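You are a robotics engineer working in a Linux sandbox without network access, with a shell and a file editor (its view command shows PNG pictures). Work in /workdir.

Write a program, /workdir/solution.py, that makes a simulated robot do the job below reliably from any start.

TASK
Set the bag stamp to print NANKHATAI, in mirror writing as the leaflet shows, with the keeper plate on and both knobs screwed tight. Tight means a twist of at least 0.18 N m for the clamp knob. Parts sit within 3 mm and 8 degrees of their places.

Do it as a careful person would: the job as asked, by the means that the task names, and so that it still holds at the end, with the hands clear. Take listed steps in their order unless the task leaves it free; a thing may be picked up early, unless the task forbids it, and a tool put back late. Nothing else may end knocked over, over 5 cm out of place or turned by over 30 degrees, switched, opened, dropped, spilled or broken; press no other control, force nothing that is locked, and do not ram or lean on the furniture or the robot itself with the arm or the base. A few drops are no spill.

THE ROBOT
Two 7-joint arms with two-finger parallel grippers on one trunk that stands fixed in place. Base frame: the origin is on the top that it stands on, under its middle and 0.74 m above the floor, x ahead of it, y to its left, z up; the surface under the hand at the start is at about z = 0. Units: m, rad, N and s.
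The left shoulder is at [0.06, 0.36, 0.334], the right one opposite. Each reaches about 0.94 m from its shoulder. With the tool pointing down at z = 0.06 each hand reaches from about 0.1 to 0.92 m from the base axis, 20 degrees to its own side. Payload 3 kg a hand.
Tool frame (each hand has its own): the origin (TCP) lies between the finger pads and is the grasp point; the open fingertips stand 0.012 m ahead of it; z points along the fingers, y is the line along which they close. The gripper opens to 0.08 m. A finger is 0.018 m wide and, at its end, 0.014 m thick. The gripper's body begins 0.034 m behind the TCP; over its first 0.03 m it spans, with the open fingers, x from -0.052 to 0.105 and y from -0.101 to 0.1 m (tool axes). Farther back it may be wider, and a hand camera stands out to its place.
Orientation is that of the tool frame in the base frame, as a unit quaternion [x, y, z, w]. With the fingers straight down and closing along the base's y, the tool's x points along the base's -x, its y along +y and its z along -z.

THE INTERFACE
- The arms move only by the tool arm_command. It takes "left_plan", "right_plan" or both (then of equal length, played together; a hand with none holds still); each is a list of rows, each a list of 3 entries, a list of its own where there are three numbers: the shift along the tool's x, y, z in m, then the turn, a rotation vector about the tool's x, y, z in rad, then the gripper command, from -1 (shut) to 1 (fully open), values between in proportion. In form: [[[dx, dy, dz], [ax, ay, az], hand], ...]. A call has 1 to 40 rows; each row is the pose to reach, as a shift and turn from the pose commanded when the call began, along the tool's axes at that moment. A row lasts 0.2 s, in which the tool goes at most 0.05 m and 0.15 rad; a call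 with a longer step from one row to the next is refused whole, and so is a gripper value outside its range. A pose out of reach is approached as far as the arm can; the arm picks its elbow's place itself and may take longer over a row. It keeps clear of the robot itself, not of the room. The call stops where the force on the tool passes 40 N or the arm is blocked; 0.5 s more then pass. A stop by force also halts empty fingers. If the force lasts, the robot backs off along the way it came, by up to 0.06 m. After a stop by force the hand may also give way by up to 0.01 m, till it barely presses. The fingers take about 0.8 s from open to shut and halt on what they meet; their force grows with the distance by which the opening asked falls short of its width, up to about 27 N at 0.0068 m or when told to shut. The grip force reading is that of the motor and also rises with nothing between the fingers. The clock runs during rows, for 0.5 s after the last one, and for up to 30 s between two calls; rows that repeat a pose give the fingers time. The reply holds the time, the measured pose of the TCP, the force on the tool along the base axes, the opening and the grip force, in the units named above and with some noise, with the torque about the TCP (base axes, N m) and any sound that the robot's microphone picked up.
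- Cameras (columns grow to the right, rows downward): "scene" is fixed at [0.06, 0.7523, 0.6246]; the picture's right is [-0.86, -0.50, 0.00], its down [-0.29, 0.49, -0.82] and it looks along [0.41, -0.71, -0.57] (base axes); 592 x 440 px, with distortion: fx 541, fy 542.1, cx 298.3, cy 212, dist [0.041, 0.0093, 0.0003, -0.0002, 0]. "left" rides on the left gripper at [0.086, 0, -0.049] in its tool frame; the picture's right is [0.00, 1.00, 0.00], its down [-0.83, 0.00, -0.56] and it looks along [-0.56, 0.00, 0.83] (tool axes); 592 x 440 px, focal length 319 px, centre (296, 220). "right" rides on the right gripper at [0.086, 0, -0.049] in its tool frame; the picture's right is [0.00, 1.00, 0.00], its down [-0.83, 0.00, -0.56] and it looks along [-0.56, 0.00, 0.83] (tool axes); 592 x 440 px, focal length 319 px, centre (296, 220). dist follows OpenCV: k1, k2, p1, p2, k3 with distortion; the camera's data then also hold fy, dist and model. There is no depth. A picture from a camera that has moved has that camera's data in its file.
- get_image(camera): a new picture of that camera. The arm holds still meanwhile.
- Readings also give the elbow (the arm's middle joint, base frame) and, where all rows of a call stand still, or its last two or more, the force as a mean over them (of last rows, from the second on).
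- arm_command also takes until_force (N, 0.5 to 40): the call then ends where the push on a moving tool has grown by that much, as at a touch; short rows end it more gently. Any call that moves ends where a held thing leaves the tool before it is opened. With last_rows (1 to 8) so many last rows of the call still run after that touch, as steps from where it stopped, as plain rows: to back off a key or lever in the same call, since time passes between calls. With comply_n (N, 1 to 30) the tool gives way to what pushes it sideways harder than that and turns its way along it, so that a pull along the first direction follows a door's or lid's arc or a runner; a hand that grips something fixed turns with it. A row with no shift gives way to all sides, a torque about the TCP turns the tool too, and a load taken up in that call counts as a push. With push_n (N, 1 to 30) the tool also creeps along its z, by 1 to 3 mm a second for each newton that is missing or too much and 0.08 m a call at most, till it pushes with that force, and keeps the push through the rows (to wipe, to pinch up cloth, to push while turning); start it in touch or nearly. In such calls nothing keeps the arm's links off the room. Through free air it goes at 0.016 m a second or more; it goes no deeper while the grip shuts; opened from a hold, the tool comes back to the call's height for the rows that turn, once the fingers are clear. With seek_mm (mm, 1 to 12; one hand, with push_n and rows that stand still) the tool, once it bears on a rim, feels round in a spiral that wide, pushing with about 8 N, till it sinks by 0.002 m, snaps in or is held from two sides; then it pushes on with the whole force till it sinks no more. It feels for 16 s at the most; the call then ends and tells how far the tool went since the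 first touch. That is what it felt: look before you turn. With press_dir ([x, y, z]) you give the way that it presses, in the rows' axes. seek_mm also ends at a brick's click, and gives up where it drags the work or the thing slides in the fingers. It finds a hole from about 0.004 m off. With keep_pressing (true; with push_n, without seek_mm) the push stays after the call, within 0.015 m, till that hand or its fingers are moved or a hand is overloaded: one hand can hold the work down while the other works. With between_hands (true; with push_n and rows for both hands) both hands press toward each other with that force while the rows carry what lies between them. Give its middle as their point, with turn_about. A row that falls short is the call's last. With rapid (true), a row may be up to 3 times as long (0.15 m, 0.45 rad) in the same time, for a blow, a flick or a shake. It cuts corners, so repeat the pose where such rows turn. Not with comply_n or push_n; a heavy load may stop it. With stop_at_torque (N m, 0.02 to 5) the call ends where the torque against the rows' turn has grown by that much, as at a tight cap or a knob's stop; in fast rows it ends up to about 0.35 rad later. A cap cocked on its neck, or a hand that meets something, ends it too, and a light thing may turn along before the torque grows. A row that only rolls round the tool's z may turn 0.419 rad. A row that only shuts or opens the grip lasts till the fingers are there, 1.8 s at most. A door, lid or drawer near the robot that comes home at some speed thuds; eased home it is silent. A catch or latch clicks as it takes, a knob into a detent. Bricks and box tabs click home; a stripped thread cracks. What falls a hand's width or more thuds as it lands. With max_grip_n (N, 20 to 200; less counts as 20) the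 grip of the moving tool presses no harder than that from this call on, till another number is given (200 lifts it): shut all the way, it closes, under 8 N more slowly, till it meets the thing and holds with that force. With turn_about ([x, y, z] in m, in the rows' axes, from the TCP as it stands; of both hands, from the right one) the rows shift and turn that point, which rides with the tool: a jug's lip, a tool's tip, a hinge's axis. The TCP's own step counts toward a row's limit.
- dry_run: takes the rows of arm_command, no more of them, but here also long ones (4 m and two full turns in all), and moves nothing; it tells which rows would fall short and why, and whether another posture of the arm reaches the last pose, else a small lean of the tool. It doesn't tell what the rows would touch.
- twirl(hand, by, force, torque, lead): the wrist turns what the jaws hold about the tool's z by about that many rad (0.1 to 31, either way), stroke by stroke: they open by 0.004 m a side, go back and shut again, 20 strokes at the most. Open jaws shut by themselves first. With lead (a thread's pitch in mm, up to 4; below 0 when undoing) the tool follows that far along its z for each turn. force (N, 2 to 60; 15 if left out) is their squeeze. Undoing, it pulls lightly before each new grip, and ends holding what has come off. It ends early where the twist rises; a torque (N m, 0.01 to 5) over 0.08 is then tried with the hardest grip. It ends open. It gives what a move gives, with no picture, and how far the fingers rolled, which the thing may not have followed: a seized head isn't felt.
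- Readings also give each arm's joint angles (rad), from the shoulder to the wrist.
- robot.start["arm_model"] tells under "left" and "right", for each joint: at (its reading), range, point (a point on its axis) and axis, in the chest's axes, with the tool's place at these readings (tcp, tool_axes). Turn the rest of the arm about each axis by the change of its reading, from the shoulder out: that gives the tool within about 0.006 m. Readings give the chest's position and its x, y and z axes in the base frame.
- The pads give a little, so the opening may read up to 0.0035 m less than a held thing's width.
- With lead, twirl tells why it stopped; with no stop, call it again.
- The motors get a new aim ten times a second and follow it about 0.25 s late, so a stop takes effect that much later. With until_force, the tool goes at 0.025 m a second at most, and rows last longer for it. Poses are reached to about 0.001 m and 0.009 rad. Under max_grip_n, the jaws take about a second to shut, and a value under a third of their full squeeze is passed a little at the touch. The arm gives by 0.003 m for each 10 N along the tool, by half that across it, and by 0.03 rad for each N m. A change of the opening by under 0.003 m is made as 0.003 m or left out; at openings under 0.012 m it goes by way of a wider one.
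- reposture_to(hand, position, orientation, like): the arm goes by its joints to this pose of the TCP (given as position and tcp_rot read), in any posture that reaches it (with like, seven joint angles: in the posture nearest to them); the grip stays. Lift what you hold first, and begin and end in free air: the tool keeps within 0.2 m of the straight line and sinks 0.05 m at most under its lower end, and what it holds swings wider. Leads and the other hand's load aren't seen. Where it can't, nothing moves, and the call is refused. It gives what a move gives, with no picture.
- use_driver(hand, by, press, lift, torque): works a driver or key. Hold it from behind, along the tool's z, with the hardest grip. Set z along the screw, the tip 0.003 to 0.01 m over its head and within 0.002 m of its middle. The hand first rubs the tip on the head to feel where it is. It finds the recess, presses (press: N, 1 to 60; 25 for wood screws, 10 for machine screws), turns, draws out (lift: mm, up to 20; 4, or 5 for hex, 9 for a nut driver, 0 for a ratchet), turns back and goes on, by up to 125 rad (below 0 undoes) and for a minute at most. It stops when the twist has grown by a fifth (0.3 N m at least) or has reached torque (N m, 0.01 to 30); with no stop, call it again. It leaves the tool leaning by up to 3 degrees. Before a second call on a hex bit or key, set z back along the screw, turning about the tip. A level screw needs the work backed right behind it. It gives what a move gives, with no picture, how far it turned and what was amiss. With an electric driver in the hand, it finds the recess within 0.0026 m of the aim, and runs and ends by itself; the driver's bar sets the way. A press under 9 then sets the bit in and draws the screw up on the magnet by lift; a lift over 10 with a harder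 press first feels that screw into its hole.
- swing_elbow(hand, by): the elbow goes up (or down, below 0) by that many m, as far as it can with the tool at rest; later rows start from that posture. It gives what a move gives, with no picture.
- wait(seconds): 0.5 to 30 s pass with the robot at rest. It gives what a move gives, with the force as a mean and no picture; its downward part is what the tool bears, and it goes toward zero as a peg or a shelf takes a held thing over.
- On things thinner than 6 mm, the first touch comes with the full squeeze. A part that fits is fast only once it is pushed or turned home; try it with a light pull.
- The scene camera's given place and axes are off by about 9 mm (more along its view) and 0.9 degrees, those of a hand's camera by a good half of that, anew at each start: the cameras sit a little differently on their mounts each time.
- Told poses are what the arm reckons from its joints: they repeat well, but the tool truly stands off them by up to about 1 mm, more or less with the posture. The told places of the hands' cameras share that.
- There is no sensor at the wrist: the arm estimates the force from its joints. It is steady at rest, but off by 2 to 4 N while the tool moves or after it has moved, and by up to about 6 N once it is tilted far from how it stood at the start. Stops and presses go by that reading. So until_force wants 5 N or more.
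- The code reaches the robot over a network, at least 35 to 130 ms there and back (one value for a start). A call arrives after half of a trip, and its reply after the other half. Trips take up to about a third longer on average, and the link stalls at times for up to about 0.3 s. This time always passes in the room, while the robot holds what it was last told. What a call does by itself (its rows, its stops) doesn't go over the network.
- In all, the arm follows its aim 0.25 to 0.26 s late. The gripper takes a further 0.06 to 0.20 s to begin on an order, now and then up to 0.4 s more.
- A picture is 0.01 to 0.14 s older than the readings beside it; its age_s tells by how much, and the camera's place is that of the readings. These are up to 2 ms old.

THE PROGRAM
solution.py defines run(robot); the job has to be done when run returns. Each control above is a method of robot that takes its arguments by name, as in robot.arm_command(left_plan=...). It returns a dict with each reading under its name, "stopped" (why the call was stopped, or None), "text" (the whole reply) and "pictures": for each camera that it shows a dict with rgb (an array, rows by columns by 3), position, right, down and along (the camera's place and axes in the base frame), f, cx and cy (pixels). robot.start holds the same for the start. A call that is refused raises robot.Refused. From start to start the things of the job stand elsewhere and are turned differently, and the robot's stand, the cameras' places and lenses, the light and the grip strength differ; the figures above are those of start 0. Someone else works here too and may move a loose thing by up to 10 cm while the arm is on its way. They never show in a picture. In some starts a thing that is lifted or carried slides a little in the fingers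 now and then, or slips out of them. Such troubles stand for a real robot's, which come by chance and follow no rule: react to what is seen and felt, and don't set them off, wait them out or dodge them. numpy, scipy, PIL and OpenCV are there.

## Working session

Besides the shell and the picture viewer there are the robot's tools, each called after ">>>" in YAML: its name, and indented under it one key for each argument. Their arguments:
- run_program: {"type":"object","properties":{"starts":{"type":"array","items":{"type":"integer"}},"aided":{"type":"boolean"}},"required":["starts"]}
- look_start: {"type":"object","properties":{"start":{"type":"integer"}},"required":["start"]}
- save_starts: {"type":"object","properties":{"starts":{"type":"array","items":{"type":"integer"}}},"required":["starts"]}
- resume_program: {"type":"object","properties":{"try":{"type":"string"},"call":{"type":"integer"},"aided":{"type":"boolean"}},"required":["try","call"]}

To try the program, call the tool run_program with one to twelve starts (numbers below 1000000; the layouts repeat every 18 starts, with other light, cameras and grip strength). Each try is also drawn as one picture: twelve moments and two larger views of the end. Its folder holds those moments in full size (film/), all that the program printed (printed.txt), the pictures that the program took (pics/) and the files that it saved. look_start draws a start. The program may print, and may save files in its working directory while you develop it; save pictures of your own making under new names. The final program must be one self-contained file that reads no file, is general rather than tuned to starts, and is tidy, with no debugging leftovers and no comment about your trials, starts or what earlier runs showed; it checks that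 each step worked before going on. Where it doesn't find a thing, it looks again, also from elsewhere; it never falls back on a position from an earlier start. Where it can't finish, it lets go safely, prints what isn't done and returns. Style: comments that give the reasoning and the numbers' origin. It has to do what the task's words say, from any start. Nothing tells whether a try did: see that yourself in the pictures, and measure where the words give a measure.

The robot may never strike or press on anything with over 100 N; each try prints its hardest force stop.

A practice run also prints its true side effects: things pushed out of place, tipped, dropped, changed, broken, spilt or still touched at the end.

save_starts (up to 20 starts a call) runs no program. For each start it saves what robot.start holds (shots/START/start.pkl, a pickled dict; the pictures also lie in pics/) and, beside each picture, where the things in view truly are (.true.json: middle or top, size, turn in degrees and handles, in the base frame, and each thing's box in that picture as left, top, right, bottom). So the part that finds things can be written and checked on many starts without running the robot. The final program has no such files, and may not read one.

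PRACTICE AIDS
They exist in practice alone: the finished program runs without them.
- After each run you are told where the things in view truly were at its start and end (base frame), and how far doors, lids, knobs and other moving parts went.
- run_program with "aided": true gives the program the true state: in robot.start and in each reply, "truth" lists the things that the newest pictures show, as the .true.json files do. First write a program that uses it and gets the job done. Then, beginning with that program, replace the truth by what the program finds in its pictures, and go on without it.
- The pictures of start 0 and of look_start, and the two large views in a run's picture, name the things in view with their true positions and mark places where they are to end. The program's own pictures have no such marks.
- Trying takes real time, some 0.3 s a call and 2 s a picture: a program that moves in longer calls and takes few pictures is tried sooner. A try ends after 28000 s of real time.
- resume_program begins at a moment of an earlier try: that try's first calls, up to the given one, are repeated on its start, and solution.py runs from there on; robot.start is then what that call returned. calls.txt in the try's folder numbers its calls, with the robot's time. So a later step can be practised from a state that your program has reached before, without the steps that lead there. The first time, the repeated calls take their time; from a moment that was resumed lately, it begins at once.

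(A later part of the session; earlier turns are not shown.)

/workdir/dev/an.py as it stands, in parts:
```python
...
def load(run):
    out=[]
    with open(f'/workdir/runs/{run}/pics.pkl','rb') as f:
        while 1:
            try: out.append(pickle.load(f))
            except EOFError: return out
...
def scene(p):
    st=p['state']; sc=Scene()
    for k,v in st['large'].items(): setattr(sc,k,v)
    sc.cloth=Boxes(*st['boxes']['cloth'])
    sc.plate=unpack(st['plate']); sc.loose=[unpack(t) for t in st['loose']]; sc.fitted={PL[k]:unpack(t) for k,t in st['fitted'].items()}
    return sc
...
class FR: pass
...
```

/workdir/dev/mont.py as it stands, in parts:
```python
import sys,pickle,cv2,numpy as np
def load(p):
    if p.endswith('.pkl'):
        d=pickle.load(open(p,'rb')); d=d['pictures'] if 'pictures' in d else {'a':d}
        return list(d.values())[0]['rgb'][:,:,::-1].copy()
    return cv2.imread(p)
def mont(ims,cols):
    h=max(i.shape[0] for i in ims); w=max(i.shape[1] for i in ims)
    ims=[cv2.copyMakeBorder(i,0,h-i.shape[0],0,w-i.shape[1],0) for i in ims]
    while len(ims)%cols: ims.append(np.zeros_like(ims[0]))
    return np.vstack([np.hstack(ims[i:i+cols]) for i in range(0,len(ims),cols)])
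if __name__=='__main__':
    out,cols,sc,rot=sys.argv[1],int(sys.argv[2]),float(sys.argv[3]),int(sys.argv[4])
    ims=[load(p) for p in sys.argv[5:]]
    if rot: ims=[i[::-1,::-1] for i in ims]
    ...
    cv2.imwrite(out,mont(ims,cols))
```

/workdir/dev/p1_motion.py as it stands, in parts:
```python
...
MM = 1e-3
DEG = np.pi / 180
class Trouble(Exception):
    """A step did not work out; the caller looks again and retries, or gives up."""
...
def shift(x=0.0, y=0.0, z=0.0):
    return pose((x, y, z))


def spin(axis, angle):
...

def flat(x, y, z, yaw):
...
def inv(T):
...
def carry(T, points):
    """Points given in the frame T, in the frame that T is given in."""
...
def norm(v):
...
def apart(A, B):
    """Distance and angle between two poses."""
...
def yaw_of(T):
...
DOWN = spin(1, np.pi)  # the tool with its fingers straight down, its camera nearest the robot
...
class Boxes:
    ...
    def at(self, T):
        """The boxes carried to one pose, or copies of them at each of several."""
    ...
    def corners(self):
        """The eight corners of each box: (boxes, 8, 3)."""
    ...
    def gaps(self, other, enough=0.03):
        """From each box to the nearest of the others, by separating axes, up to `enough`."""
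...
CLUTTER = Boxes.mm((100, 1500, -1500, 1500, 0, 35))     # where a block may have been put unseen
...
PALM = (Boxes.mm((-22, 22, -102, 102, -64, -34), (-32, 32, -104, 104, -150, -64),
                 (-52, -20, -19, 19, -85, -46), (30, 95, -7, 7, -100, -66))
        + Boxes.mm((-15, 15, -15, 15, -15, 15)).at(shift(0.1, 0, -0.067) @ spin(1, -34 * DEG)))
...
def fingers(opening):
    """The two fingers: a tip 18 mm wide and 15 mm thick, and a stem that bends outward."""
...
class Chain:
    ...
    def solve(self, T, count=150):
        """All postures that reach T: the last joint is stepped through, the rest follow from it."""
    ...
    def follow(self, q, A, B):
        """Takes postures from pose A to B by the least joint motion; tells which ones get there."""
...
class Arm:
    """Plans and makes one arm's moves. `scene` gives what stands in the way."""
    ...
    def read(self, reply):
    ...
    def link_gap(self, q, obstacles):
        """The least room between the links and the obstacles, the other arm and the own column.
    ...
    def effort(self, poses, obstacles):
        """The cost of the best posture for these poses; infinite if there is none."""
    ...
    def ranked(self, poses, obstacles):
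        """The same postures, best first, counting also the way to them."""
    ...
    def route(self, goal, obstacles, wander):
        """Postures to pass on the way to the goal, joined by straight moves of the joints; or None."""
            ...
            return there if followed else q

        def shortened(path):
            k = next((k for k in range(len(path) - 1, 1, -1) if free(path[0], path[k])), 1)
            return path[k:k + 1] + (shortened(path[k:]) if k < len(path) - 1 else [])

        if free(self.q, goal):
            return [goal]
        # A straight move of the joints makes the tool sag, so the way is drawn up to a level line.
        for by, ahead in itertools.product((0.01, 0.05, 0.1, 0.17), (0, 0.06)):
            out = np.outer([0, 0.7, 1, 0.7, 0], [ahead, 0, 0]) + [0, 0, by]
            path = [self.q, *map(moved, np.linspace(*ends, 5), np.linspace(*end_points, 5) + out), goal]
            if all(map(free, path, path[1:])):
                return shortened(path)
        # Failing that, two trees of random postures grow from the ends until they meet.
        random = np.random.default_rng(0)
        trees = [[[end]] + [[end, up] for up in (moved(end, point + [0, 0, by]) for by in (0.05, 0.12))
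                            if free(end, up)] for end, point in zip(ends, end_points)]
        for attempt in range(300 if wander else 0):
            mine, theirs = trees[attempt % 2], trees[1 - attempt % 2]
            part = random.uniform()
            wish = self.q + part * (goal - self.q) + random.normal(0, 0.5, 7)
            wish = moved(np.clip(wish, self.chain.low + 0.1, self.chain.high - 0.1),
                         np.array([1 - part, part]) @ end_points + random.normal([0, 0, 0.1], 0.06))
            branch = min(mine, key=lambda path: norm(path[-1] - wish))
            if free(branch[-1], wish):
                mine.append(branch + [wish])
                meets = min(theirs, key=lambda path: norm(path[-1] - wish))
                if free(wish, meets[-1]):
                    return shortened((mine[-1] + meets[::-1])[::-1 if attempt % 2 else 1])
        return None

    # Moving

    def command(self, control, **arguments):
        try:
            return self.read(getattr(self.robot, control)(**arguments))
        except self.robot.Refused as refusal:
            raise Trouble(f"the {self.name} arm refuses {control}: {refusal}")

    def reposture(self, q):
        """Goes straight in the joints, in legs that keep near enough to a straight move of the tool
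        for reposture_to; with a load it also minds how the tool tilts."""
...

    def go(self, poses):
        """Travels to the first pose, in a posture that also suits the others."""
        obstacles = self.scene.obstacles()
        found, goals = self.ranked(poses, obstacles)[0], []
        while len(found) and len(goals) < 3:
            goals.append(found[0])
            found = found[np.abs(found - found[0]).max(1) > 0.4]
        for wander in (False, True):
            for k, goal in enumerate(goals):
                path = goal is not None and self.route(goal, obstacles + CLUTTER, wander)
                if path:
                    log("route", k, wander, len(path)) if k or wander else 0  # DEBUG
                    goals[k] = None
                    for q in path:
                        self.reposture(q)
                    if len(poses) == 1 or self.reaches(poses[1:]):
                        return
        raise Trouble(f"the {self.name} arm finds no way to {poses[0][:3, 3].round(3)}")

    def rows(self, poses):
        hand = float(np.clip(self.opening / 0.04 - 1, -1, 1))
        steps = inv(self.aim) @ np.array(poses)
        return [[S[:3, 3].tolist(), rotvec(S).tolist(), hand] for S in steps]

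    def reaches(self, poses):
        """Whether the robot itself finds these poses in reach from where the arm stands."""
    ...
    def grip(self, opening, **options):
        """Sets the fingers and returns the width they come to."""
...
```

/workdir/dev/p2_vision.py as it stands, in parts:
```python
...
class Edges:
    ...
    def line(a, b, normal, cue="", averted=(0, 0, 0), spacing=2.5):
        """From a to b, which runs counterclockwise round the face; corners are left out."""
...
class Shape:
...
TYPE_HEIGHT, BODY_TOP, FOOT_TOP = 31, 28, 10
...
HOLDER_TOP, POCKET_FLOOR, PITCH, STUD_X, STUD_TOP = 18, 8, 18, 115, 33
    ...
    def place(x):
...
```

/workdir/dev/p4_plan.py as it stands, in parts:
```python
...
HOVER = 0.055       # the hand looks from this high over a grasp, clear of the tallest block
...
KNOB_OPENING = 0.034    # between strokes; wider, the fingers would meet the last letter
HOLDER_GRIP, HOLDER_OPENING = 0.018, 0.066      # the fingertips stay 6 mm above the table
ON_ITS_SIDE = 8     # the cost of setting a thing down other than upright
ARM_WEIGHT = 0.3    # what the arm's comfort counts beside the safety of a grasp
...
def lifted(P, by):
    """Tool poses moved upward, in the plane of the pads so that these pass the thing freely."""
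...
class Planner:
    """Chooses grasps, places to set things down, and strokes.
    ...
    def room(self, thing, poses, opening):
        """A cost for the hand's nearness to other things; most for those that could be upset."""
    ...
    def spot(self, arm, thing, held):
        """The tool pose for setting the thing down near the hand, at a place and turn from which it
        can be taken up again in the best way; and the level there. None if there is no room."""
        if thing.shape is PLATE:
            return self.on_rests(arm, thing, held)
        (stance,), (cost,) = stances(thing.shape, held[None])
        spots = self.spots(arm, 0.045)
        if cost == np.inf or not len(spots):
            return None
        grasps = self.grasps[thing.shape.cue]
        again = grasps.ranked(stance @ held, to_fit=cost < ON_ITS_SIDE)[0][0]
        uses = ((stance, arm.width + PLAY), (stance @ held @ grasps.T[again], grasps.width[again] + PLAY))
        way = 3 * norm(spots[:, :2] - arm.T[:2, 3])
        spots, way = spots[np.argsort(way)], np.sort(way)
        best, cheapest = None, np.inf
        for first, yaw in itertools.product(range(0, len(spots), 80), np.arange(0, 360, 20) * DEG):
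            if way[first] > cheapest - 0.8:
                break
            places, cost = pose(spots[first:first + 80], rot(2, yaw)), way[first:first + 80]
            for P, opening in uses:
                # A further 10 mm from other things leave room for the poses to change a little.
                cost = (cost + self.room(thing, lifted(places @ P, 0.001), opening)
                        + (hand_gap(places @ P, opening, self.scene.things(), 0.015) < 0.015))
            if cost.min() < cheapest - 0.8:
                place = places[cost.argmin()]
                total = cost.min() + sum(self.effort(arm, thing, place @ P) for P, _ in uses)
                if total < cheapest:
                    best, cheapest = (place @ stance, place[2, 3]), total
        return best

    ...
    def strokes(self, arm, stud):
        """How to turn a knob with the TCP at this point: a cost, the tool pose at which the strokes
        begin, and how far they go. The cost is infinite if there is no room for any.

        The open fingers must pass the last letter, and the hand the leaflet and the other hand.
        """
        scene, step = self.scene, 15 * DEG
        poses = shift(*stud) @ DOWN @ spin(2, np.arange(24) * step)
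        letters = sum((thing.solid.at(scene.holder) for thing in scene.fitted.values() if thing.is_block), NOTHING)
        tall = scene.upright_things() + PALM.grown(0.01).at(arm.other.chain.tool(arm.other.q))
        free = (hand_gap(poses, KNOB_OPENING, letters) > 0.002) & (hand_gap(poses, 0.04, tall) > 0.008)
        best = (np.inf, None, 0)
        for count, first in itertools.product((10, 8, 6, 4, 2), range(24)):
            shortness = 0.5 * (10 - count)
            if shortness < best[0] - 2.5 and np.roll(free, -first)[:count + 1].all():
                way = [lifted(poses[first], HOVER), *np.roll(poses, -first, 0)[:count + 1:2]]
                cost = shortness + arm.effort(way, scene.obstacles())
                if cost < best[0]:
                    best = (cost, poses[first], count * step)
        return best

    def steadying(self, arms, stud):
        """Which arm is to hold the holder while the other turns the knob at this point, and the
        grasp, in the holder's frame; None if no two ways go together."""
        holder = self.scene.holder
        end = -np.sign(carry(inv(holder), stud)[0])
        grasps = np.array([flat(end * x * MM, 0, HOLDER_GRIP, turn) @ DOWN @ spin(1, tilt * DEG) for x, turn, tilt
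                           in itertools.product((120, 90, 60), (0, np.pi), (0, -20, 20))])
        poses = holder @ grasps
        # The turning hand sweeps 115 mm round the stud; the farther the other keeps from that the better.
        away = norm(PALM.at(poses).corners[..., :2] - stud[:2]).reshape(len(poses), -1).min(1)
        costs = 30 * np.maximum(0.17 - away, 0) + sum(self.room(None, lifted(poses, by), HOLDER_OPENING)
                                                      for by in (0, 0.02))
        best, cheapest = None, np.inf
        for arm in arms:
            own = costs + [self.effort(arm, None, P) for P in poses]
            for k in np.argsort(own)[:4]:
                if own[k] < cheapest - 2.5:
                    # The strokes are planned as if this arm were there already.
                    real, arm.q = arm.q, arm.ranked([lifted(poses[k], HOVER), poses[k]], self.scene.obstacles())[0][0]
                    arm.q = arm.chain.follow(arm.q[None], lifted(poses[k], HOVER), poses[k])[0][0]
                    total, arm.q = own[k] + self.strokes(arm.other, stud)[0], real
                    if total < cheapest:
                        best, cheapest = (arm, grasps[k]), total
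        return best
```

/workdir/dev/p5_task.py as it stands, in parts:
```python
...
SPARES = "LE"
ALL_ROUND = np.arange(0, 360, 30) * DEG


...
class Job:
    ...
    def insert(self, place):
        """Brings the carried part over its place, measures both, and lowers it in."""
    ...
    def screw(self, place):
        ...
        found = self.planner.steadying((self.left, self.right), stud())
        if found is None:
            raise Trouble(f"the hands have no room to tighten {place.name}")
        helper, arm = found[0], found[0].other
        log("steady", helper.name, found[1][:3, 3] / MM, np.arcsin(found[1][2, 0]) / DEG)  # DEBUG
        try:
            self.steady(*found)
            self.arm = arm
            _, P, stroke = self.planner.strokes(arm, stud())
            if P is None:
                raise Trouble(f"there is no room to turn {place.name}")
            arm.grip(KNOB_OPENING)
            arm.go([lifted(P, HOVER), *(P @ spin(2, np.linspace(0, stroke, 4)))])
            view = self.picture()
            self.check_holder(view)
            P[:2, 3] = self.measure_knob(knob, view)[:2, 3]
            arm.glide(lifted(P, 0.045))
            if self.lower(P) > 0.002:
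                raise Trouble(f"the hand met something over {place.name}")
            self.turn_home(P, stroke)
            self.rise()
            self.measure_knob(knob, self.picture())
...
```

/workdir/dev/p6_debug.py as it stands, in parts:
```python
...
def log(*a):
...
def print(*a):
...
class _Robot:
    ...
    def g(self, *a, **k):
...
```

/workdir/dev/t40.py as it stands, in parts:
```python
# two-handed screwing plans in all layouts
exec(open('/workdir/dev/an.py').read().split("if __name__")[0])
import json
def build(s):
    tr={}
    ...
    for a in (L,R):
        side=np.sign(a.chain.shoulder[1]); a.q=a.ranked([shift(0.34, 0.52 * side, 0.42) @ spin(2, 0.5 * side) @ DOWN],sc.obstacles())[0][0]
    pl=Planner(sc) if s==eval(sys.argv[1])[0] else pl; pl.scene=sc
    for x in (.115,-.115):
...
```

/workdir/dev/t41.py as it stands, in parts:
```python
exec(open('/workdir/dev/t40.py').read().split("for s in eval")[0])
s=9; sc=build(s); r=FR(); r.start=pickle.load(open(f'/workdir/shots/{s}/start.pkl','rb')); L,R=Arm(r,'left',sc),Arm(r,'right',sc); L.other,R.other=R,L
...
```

```bash
cd /workdir; python3 - <<'E'
import sys; sys.path.insert(0,'/workdir/dev'); from sub import *
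cut(1,'        # A straight move of the joints makes the tool sag','        # Failing that, two trees','''        # A straight move of the joints makes the tool sag, so the way is drawn up to a level line.
        # The tool turns all along it, or only at the beginning, or only at the end.
        for turned, by, ahead in itertools.product((np.linspace(0, 1, 5), [0, 1, 1, 1, 1], [0, 0, 0, 0, 1]),
                                                   (0.01, 0.05, 0.1, 0.17), (0, 0.06)):
            points = np.linspace(*end_points, 5) + np.outer([0, 0.7, 1, 0.7, 0], [ahead, 0, 0]) + [0, 0, by]
            path = [self.q, *map(moved, self.q + np.outer(turned, goal - self.q), points), goal]
            if all(map(free, path, path[1:])):
                return shortened(path)
''')
cut(1,'    def go(self, poses):','    def rows(self, poses):','''    def go(self, poses):
        """Travels to the first pose, in a posture that also suits the others."""
        for path in self.ways(poses):
            for q in path:
                self.reposture(q)
            if len(poses) == 1 or self.reaches(poses[1:]):
                return
        raise Trouble(f"the {self.name} arm finds no way to {poses[0][:3, 3].round(3)}")

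''')
sub(1,'''    # Moving

''','''    def ways(self, poses, may_wander=True):
        """Routes to the first pose in up to three unlike postures, the direct ones first."""
        obstacles = self.scene.obstacles()
        found, goals = self.ranked(poses, obstacles)[0], []
        while len(found) and len(goals) < 3:
            goals.append(found[0])
            found = found[np.abs(found - found[0]).max(1) > 0.4]
        for wander, k in itertools.product((False, True)[:1 + may_wander], range(len(goals))):
            path = goals[k] is not None and self.route(goals[k], obstacles + CLUTTER, wander)
            if path:
                log("route", k, wander, len(path)) if k or wander else 0  # DEBUG
                goals[k] = None
                yield path

    # Moving

''')
cut(4,'        best = (np.inf, None, 0)\n','    def steadying(','''        best, cheapest = None, np.inf
        for count, first in itertools.product((10, 8, 6, 4, 2), range(24)):
            shortness = 0.5 * (10 - count)
            if shortness < cheapest - 2.5 and np.roll(free, -first)[:count + 1].all():
                way = [lifted(poses[first], HOVER), *np.roll(poses, -first, 0)[:count + 1:2]]
                cost = shortness + arm.effort(way, scene.obstacles())
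                if cost < cheapest:
                    best, cheapest = way, cost
        return best, cheapest

''')
sub(4,'''        """How to turn a knob with the TCP at this point: a cost, the tool pose at which the strokes
        begin, and how far they go. The cost is infinite if there is no room for any.
''','''        """How to turn a knob with the TCP at this point: the tool's poses above it and along a stroke,
        or None; and a cost.
''')
cut(4,'        best, cheapest = None, np.inf\n        for arm in arms:',None,'''        options = [(cost + self.effort(arm, None, P), arm, k) for arm in arms for k, (cost, P) in enumerate(zip(costs, poses))]
        best, cheapest = None, np.inf
        for cost, arm, k in sorted(options, key=lambda option: option[0]):
            descent = [lifted(poses[k], HOVER), poses[k]]
            path = cost < cheapest - 3 and next(arm.ways(descent, may_wander=False), None)
            if path:
                # The strokes are planned as if this arm were there already.
                real, arm.q = arm.q, arm.chain.follow(path[-1][None], *descent)[0][0]
                way, turning = self.strokes(arm.other, stud)
                if cost + turning < cheapest and next(arm.other.ways(way, may_wander=False), None):
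                    best, cheapest = (arm, grasps[k]), cost + turning
                arm.q = real
        return best
''')
sub(5,'''            _, P, stroke = self.planner.strokes(arm, stud())
            if P is None:
                raise Trouble(f"there is no room to turn {place.name}")
            arm.grip(KNOB_OPENING)
            arm.go([lifted(P, HOVER), *(P @ spin(2, np.linspace(0, stroke, 4)))])
''','''            way = self.planner.strokes(arm, stud())[0]
            if way is None:
                raise Trouble(f"there is no room to turn {place.name}")
            P, stroke = way[1], apart(way[1], way[-1])[1]
            arm.grip(KNOB_OPENING)
            arm.go(way)
''')
E
python3 - <<'E'
s=open('/workdir/dev/t40.py').read()
a=s.index("        a,G=f;")
s=s[:a]+'''        a,G=f; H=sc.holder@G; real=a.q; d=[lifted(H,HOVER),H]; a.q=a.chain.follow(next(a.ways(d))[-1][None],*d)[0][0]; way,c=pl.strokes(a.other,stud)
        q=next(a.other.ways(way))[-1][None]; gaps=[]
        for A,B in zip(way,way[1:]): q=a.other.chain.follow(q,A,B)[0]; gaps.append(a.other.link_gap(q,sc.obstacles())[0])
        print(s,'yaw %.0f'%(yaw_of(sc.holder)/DEG),stud[:2],'helper',a.name,'x %.0f tilt %.0f'%(G[0,3]*1e3,np.arcsin(G[2,0])/DEG),'cost %.1f stroke %.0f'%(c,30*(len(way)-2)),'gap %.0f'%(min(gaps)*1e3),'%.1fs'%dt,flush=True); a.q=real
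'''
s=s.replace("import json","import json\ndef log(*a): pass").replace("sc.obstacles())[0][0]\n","sc.obstacles())[0][0]; a.opening=a.width=.05\n")
open('/workdir/dev/t40.py','w').write(s)
E
export OMP_NUM_THREADS=1; (python3 dev/t40.py 'range(0,9)' > v/o1.txt 2>&1 & python3 dev/t40.py 'range(9,18)' > v/o2.txt 2>&1; wait); cat v/o1.txt v/o2.txt | cut -c1-150
```

```text
0 yaw -28 [ 0.41 -0.16] helper left x -120 tilt -0 cost 2.3 stroke 150 gap 53 0.9s
0 yaw -28 [ 0.2  -0.05] helper right x 120 tilt -20 cost 2.0 stroke 150 gap 52 4.1s
1 yaw -13 [0.46 0.02] helper left x -120 tilt -0 cost 4.5 stroke 90 gap 14 2.0s
1 yaw -13 [0.23 0.07] helper right x 120 tilt 20 cost 3.0 stroke 150 gap 27 5.1s
2 yaw -19 [ 0.41 -0.03] helper left x -120 tilt -0 cost 2.2 stroke 150 gap 58 0.8s
2 yaw -19 [0.19 0.04] helper right x 90 tilt -20 cost 3.6 stroke 150 gap 41 7.8s
3 yaw -172 [ 0.19 -0.15] helper right x -120 tilt 20 cost 2.1 stroke 150 gap 32 7.8s
3 yaw -172 [ 0.42 -0.12] helper left x 120 tilt -0 cost 2.6 stroke 150 gap 33 1.2s
4 yaw -158 [0.2  0.01] helper left x -90 tilt -20 cost 2.4 stroke 150 gap 21 4.8s
4 yaw -158 [0.42 0.1 ] helper right x 120 tilt -0 cost 1.6 stroke 150 gap 32 0.7s
5 yaw -139 [ 0.22 -0.04] helper left x -120 tilt -0 cost 3.2 stroke 150 gap 16 2.4s
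5 yaw -139 [0.4  0.11] helper right x 120 tilt -0 cost 2.4 stroke 120 gap 33 0.7s
6 yaw -9 [0.42 0.02] helper right x -120 tilt -0 cost 2.3 stroke 150 gap 30 0.7s
6 yaw -9 [0.19 0.05] helper right x 90 tilt -20 cost 3.2 stroke 150 gap 30 5.3s
7 yaw -121 [ 0.31 -0.18] helper left x -120 tilt -20 cost 4.0 stroke 150 gap 28 22.4s
7 yaw -121 [0.43 0.01] helper right x 90 tilt -20 cost 1.4 stroke 150 gap 59 1.2s
8 yaw -15 [ 0.47 -0.23] helper left x -90 tilt -20 cost 4.0 stroke 60 gap 34 1.0s
8 yaw -15 [ 0.25 -0.17] helper right x 120 tilt 20 cost 1.6 stroke 150 gap 33 1.8s
9 yaw -173 [0.18 0.05] helper right x -90 tilt 20 cost 7.6 stroke 30 gap 32 2.6s
9 yaw -173 [0.41 0.08] helper right x 90 tilt -0 cost 6.4 stroke 30 gap 29 1.8s
10 yaw -14 [ 0.45 -0.08] helper left x -120 tilt -0 cost 2.1 stroke 150 gap 31 2.0s
10 yaw -14 [ 0.22 -0.03] helper right x 120 tilt 20 cost 1.7 stroke 150 gap 37 9.2s
11 yaw -52 [0.39 0.01] helper left x -90 tilt -20 cost 2.1 stroke 150 gap 44 8.6s
11 yaw -52 [0.25 0.19] helper right x 120 tilt -20 cost 5.0 stroke 150 gap 7 30.0s
12 yaw -26 [ 0.41 -0.12] helper left x -120 tilt -0 cost 2.5 stroke 150 gap 66 0.9s
12 yaw -26 [ 0.2  -0.02] helper right x 120 tilt -0 cost 3.2 stroke 150 gap 3 1.7s
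13 yaw -101 [ 0.31 -0.13] helper left x -120 tilt -0 cost 2.7 stroke 150 gap 42 1.5s
13 yaw -101 [0.36 0.09] helper right x 120 tilt -0 cost 1.4 stroke 150 gap 68 1.3s
14 [ 0.18 -0.17  0.04] NONE 20.68989086151123
14 yaw -163 [ 0.39 -0.1 ] helper right x 120 tilt -0 cost 2.6 stroke 150 gap 29 1.8s
15 yaw -12 [0.44 0.02] helper right x -120 tilt -0 cost 2.6 stroke 150 gap 26 1.2s
15 yaw -12 [0.22 0.07] helper right x 120 tilt 20 cost 3.1 stroke 150 gap 33 8.4s
16 yaw -178 [ 0.2  -0.02] helper right x -120 tilt 20 cost 2.3 stroke 150 gap 27 2.6s
16 yaw -178 [ 0.43 -0.01] helper left x 90 tilt -0 cost 2.9 stroke 150 gap 23 0.9s
17 yaw -134 [ 0.26 -0.14] helper left x -120 tilt -0 cost 4.4 stroke 150 gap 24 18.4s
17 yaw -134 [0.42 0.02] helper right x 90 tilt -0 cost 1.4 stroke 150 gap 32 3.3s
```

```bash
cd /workdir; cat > dev/t41.py <<'E'
exec(open('/workdir/dev/t40.py').read().split("for s in eval")[0])
s=14; sc=build(s); r=FR(); r.start=pickle.load(open(f'/workdir/shots/{s}/start.pkl','rb')); L,R=Arm(r,'left',sc),Arm(r,'right',sc); L.other,R.other=R,L
for a in (L,R):
    side=np.sign(a.chain.shoulder[1]); a.q=a.ranked([shift(0.34, 0.52 * side, 0.42) @ spin(2, 0.5 * side) @ DOWN],sc.obstacles())[0][0]; a.opening=a.width=.05
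pl=Planner(sc); stud=carry(sc.holder,[.115,0,.036]); print(stud)
for a in (L,R):
    w,c=pl.strokes(a,stud); print(a.name,c,w and len(w))
for yaw in range(0,360,30):
    P=shift(*stud)@DOWN@spin(2,yaw*DEG); q=R.chain.solve(P); g=R.link_gap(q,sc.obstacles()) if len(q) else np.array([-1]); print(yaw,len(q),'gap %.3f'%g.max(),q[g.argmax()] if len(q) else '', R.effort([P],sc.obstacles()), R.effort([lifted(P,HOVER)],sc.obstacles()))
E
export OMP_NUM_THREADS=1; python3 dev/t41.py; python3 - <<'E'
import pickle,numpy as np
r=pickle.load(open('/workdir/shots/14/start.pkl','rb')); print([np.round(j['range'],2).tolist() for j in r['arm_model']['right']['joints']] if 'joints' in r['arm_model']['right'] else list(r['arm_model']['right']))
E
```

```text
[ 0.18 -0.17  0.04]
left 2.6420322480985474 7
right 6.300273948622238 7
0 104 gap 0.034 [ 1.12  0.27 -0.38  2.82 -2.19 -0.12 -3.34] 3.7419901495798964 4.440807170560718
30 126 gap 0.018 [ 0.13  0.53  1.14  2.98  1.41 -0.49  0.35] 4.653677056050602 5.129025721630408
60 124 gap 0.029 [ 0.97  0.26  0.38  2.84  2.11 -0.11  0.27] 3.9291822449973655 4.30858329664423
90 126 gap 0.060 [ 1.12  0.28 -0.33  2.78 -2.37 -0.13 -1.53] 3.5671211686056776 4.298635189094068
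120 125 gap 0.069 [ 0.97  0.3   0.24  2.73  2.63 -0.14  0.66] 3.6309875048323748 4.314248185911693
150 106 gap 0.067 [ 1.12  0.29 -0.3   2.75 -2.49 -0.14 -0.34] 3.6286632123867464 4.409890031639617
180 92 gap 0.034 [ 1.12  0.27 -0.37  2.81 -2.22 -0.12 -0.15] 3.700050477135474 4.42645208133117
210 103 gap 0.018 [ 0.12  0.55  1.14  2.98  1.41 -0.5  -2.8 ] 4.723366910060693 5.439467966394816
240 121 gap 0.029 [ 1.22  0.21  0.19  2.92  1.84 -0.04 -2.53] 4.0980196274682505 4.792088889482585
270 120 gap 0.035 [ 0.99  0.25  0.37  2.86  2.04 -0.1  -2.26] 3.8411689390158865 4.585496021539021
300 103 gap 0.011 [ 1.2   0.22  0.2   2.92  1.85 -0.05 -1.5 ] 5.210174741895201 5.6746610341699055
330 94 gap 0.028 [ 1.16  0.22  0.24  2.91  1.87 -0.05 -1.  ] 4.169554759354862 4.453081747521788
['at', 'range', 'point', 'axis', 'slides', 'tcp', 'tool_axes']
```

```bash
cd /workdir; cp dev/p4_plan.py dev/p4_grip.bak; cp dev/p5_task.py dev/p5_grip.bak; python3 - <<'E'
import sys; sys.path.insert(0,'/workdir/dev'); from sub import *
cut(4,'    def steadying(self, arms, stud):','        options = [(cost + self.effort','''    def steadying(self, arms, stud):
        """Which arm is to hold the stamp down while the other turns the knob at this point, and its
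        pose in the holder's frame; None if no two ways go together.

        The shut fingers press on one of the far letters: these stand highest, so the hand can lean
        away to any side.
        """
        holder = self.scene.holder
        end = -np.sign(carry(inv(holder), stud)[0])
        grasps = np.array([flat(end * k * PITCH * MM, 0, (POCKET_FLOOR + TYPE_HEIGHT) * MM, yaw) @ DOWN
                           @ spin(1, tilt * DEG) @ shift(0.009 * np.sign(tilt), 0, -0.012)
                           for k, yaw, tilt in itertools.product((4, 2), ALL_ROUND, (0, -25, 25, 45))])
        poses = holder @ grasps
        # The turning hand sweeps 115 mm round the stud; the farther the other keeps from that the better.
        away = norm(PALM.at(poses).corners[..., :2] - stud[:2]).reshape(len(poses), -1).min(1)
        costs = 30 * np.maximum(0.19 - away, 0) + sum(self.room(None, lifted(poses, by), 0) for by in (0.005, HOVER))
''')
sub(4,'''        options = [(cost + self.effort(arm, None, P), arm, k) for arm in arms for k, (cost, P) in enumerate(zip(costs, poses))]
''','''        options = [(costs[k] + self.effort(arm, None, poses[k]), arm, k)
                   for arm in arms for k in np.argsort(costs)[:30] if costs[k] < np.inf]
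''')
sub(5,'''ALL_ROUND = np.arange(0, 360, 30) * DEG
''','')
sub(4,'''HOLDER_GRIP, HOLDER_OPENING = 0.018, 0.066      # the fingertips stay 6 mm above the table
''','''ALL_ROUND = np.arange(0, 360, 30) * DEG
''')
E
python3 - <<'E'
exec(open('/workdir/dev/an.py').read().split("if __name__")[0])
for tilt in (0,-25,25,45):
    P=DOWN@spin(1,tilt*DEG)@shift(0.009*np.sign(tilt),0,-0.012); c=fingers(0).at(P).corners.reshape(-1,3); print(tilt,c[c[:,2].argmin()]*1e3, 'camera z',carry(P,[.1,0,-.067])[2])
E
sed -i "s/'x %.0f tilt %.0f'%(G\[0,3\]\*1e3,np.arcsin(G\[2,0\])\/DEG)/'x %.0f tilt %.0f yaw %.0f'%(G[0,3]*1e3,np.arcsin(G[2,0])\/DEG,np.arctan2(G[1,1],G[0,1])\/DEG)/" dev/t40.py
```

```text
0 [ -9. -15.  -0.] camera z 0.07899999999999999
-25 [ -0. -15.   0.] camera z 0.03314005335749169
25 [  0. -15.   0.] camera z 0.11766370570563157
45 [  0. -15.   0.] camera z 0.13293607486307094
```

```bash
cd /workdir; ls; ls dev; wc -l dev/p*.py
```

```text
## Physics (run 006)
Insert with truth works (until_force 6, step 2mm); after a force stop "the commanded pose now lies on the row's line, as far along as the tool got". Grip widths read: block y 18.4-18.7, plate 41.5, knob 24.8-25.2.
Start 0 has slips (block slid 3.5mm, plate 2mm). Knob: touches thread with its bottom at z=28, seated z=22; pitch 1mm, ~38 rad; twirl(by=20,torque=.25,lead=1) does ~17 rad in 60 s; stopped='the twist at the wrist rose to the torque asked for'; ends open (39mm). Holder heavy: did not turn at .25 Nm, drifted 3mm. Holder sides reflect wood.
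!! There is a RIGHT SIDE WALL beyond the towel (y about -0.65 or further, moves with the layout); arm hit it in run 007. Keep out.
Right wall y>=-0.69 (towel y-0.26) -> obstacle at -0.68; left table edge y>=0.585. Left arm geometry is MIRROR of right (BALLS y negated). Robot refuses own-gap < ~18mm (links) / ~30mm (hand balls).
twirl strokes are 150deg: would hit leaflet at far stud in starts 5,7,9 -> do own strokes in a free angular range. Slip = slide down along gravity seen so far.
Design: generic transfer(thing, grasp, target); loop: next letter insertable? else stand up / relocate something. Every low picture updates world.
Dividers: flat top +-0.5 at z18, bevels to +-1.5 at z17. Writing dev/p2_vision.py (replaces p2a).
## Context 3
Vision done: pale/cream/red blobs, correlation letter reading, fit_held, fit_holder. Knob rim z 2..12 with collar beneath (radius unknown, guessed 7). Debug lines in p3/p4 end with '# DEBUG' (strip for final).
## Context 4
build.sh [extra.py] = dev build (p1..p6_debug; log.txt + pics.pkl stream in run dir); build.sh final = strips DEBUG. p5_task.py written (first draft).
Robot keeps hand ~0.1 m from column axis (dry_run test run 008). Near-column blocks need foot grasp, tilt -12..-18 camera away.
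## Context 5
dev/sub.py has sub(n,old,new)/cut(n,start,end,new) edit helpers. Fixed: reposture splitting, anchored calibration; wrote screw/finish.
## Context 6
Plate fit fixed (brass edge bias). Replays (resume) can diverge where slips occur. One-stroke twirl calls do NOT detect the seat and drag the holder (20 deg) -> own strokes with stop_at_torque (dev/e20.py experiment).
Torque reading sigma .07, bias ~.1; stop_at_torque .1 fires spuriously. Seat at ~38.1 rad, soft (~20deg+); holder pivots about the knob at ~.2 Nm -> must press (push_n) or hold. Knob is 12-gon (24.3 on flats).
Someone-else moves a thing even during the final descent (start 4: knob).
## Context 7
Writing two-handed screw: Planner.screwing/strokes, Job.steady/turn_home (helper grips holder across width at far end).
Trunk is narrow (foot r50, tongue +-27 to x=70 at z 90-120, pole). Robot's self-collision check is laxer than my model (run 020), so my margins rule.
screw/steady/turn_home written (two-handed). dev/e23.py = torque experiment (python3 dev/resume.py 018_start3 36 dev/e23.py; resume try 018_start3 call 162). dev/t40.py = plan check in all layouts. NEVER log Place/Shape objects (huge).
__pycache__
build.sh
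dev
lg.sh
pics
runs
shots
solution.py
start0
v
_res.py
an.py
base.py
cal0.pkl
cal1.pkl
data.py
e1.py
e2.py
e20.py
e21.py
e22.py
e23.py
e3.py
e4.py
e5.py
e6.py
e7.py
env.py
fake.py
found.pkl
meas.py
mont.py
p1_motion.py
p2_old.py
p2_vision.py
p2a.py
p3_old.py
p3_scene.py
p4_grip.bak
p4_old.py
p4_plan.py
p5_grip.bak
p5_task.py
p6_debug.py
resume.py
sh.py
sub.py
t1.py
t10.py
t11.py
t12.py
t13.py
t14.py
t15.py
t16.py
t17.py
t18.py
t19.py
t2.py
t20.py
t21.py
t22.py
t23.py
t24.py
t25.py
t26.py
t27.py
t28.py
t3.py
t30.py
t31.py
t32.py
t33.py
t34.py
t35.py
t36.py
t37.py
t38.py
t39.py
t4.py
t40.py
t41.py
t42.py
t43.py
t44.py
t5.py
t6.py
t7.py
t8.py
t9.py
   519 dev/p1_motion.py
   556 dev/p2_old.py
   649 dev/p2_vision.py
   196 dev/p2a.py
   213 dev/p3_old.py
   347 dev/p3_scene.py
   231 dev/p4_old.py
   327 dev/p4_plan.py
   567 dev/p5_task.py
    68 dev/p6_debug.py
  3673 total
```

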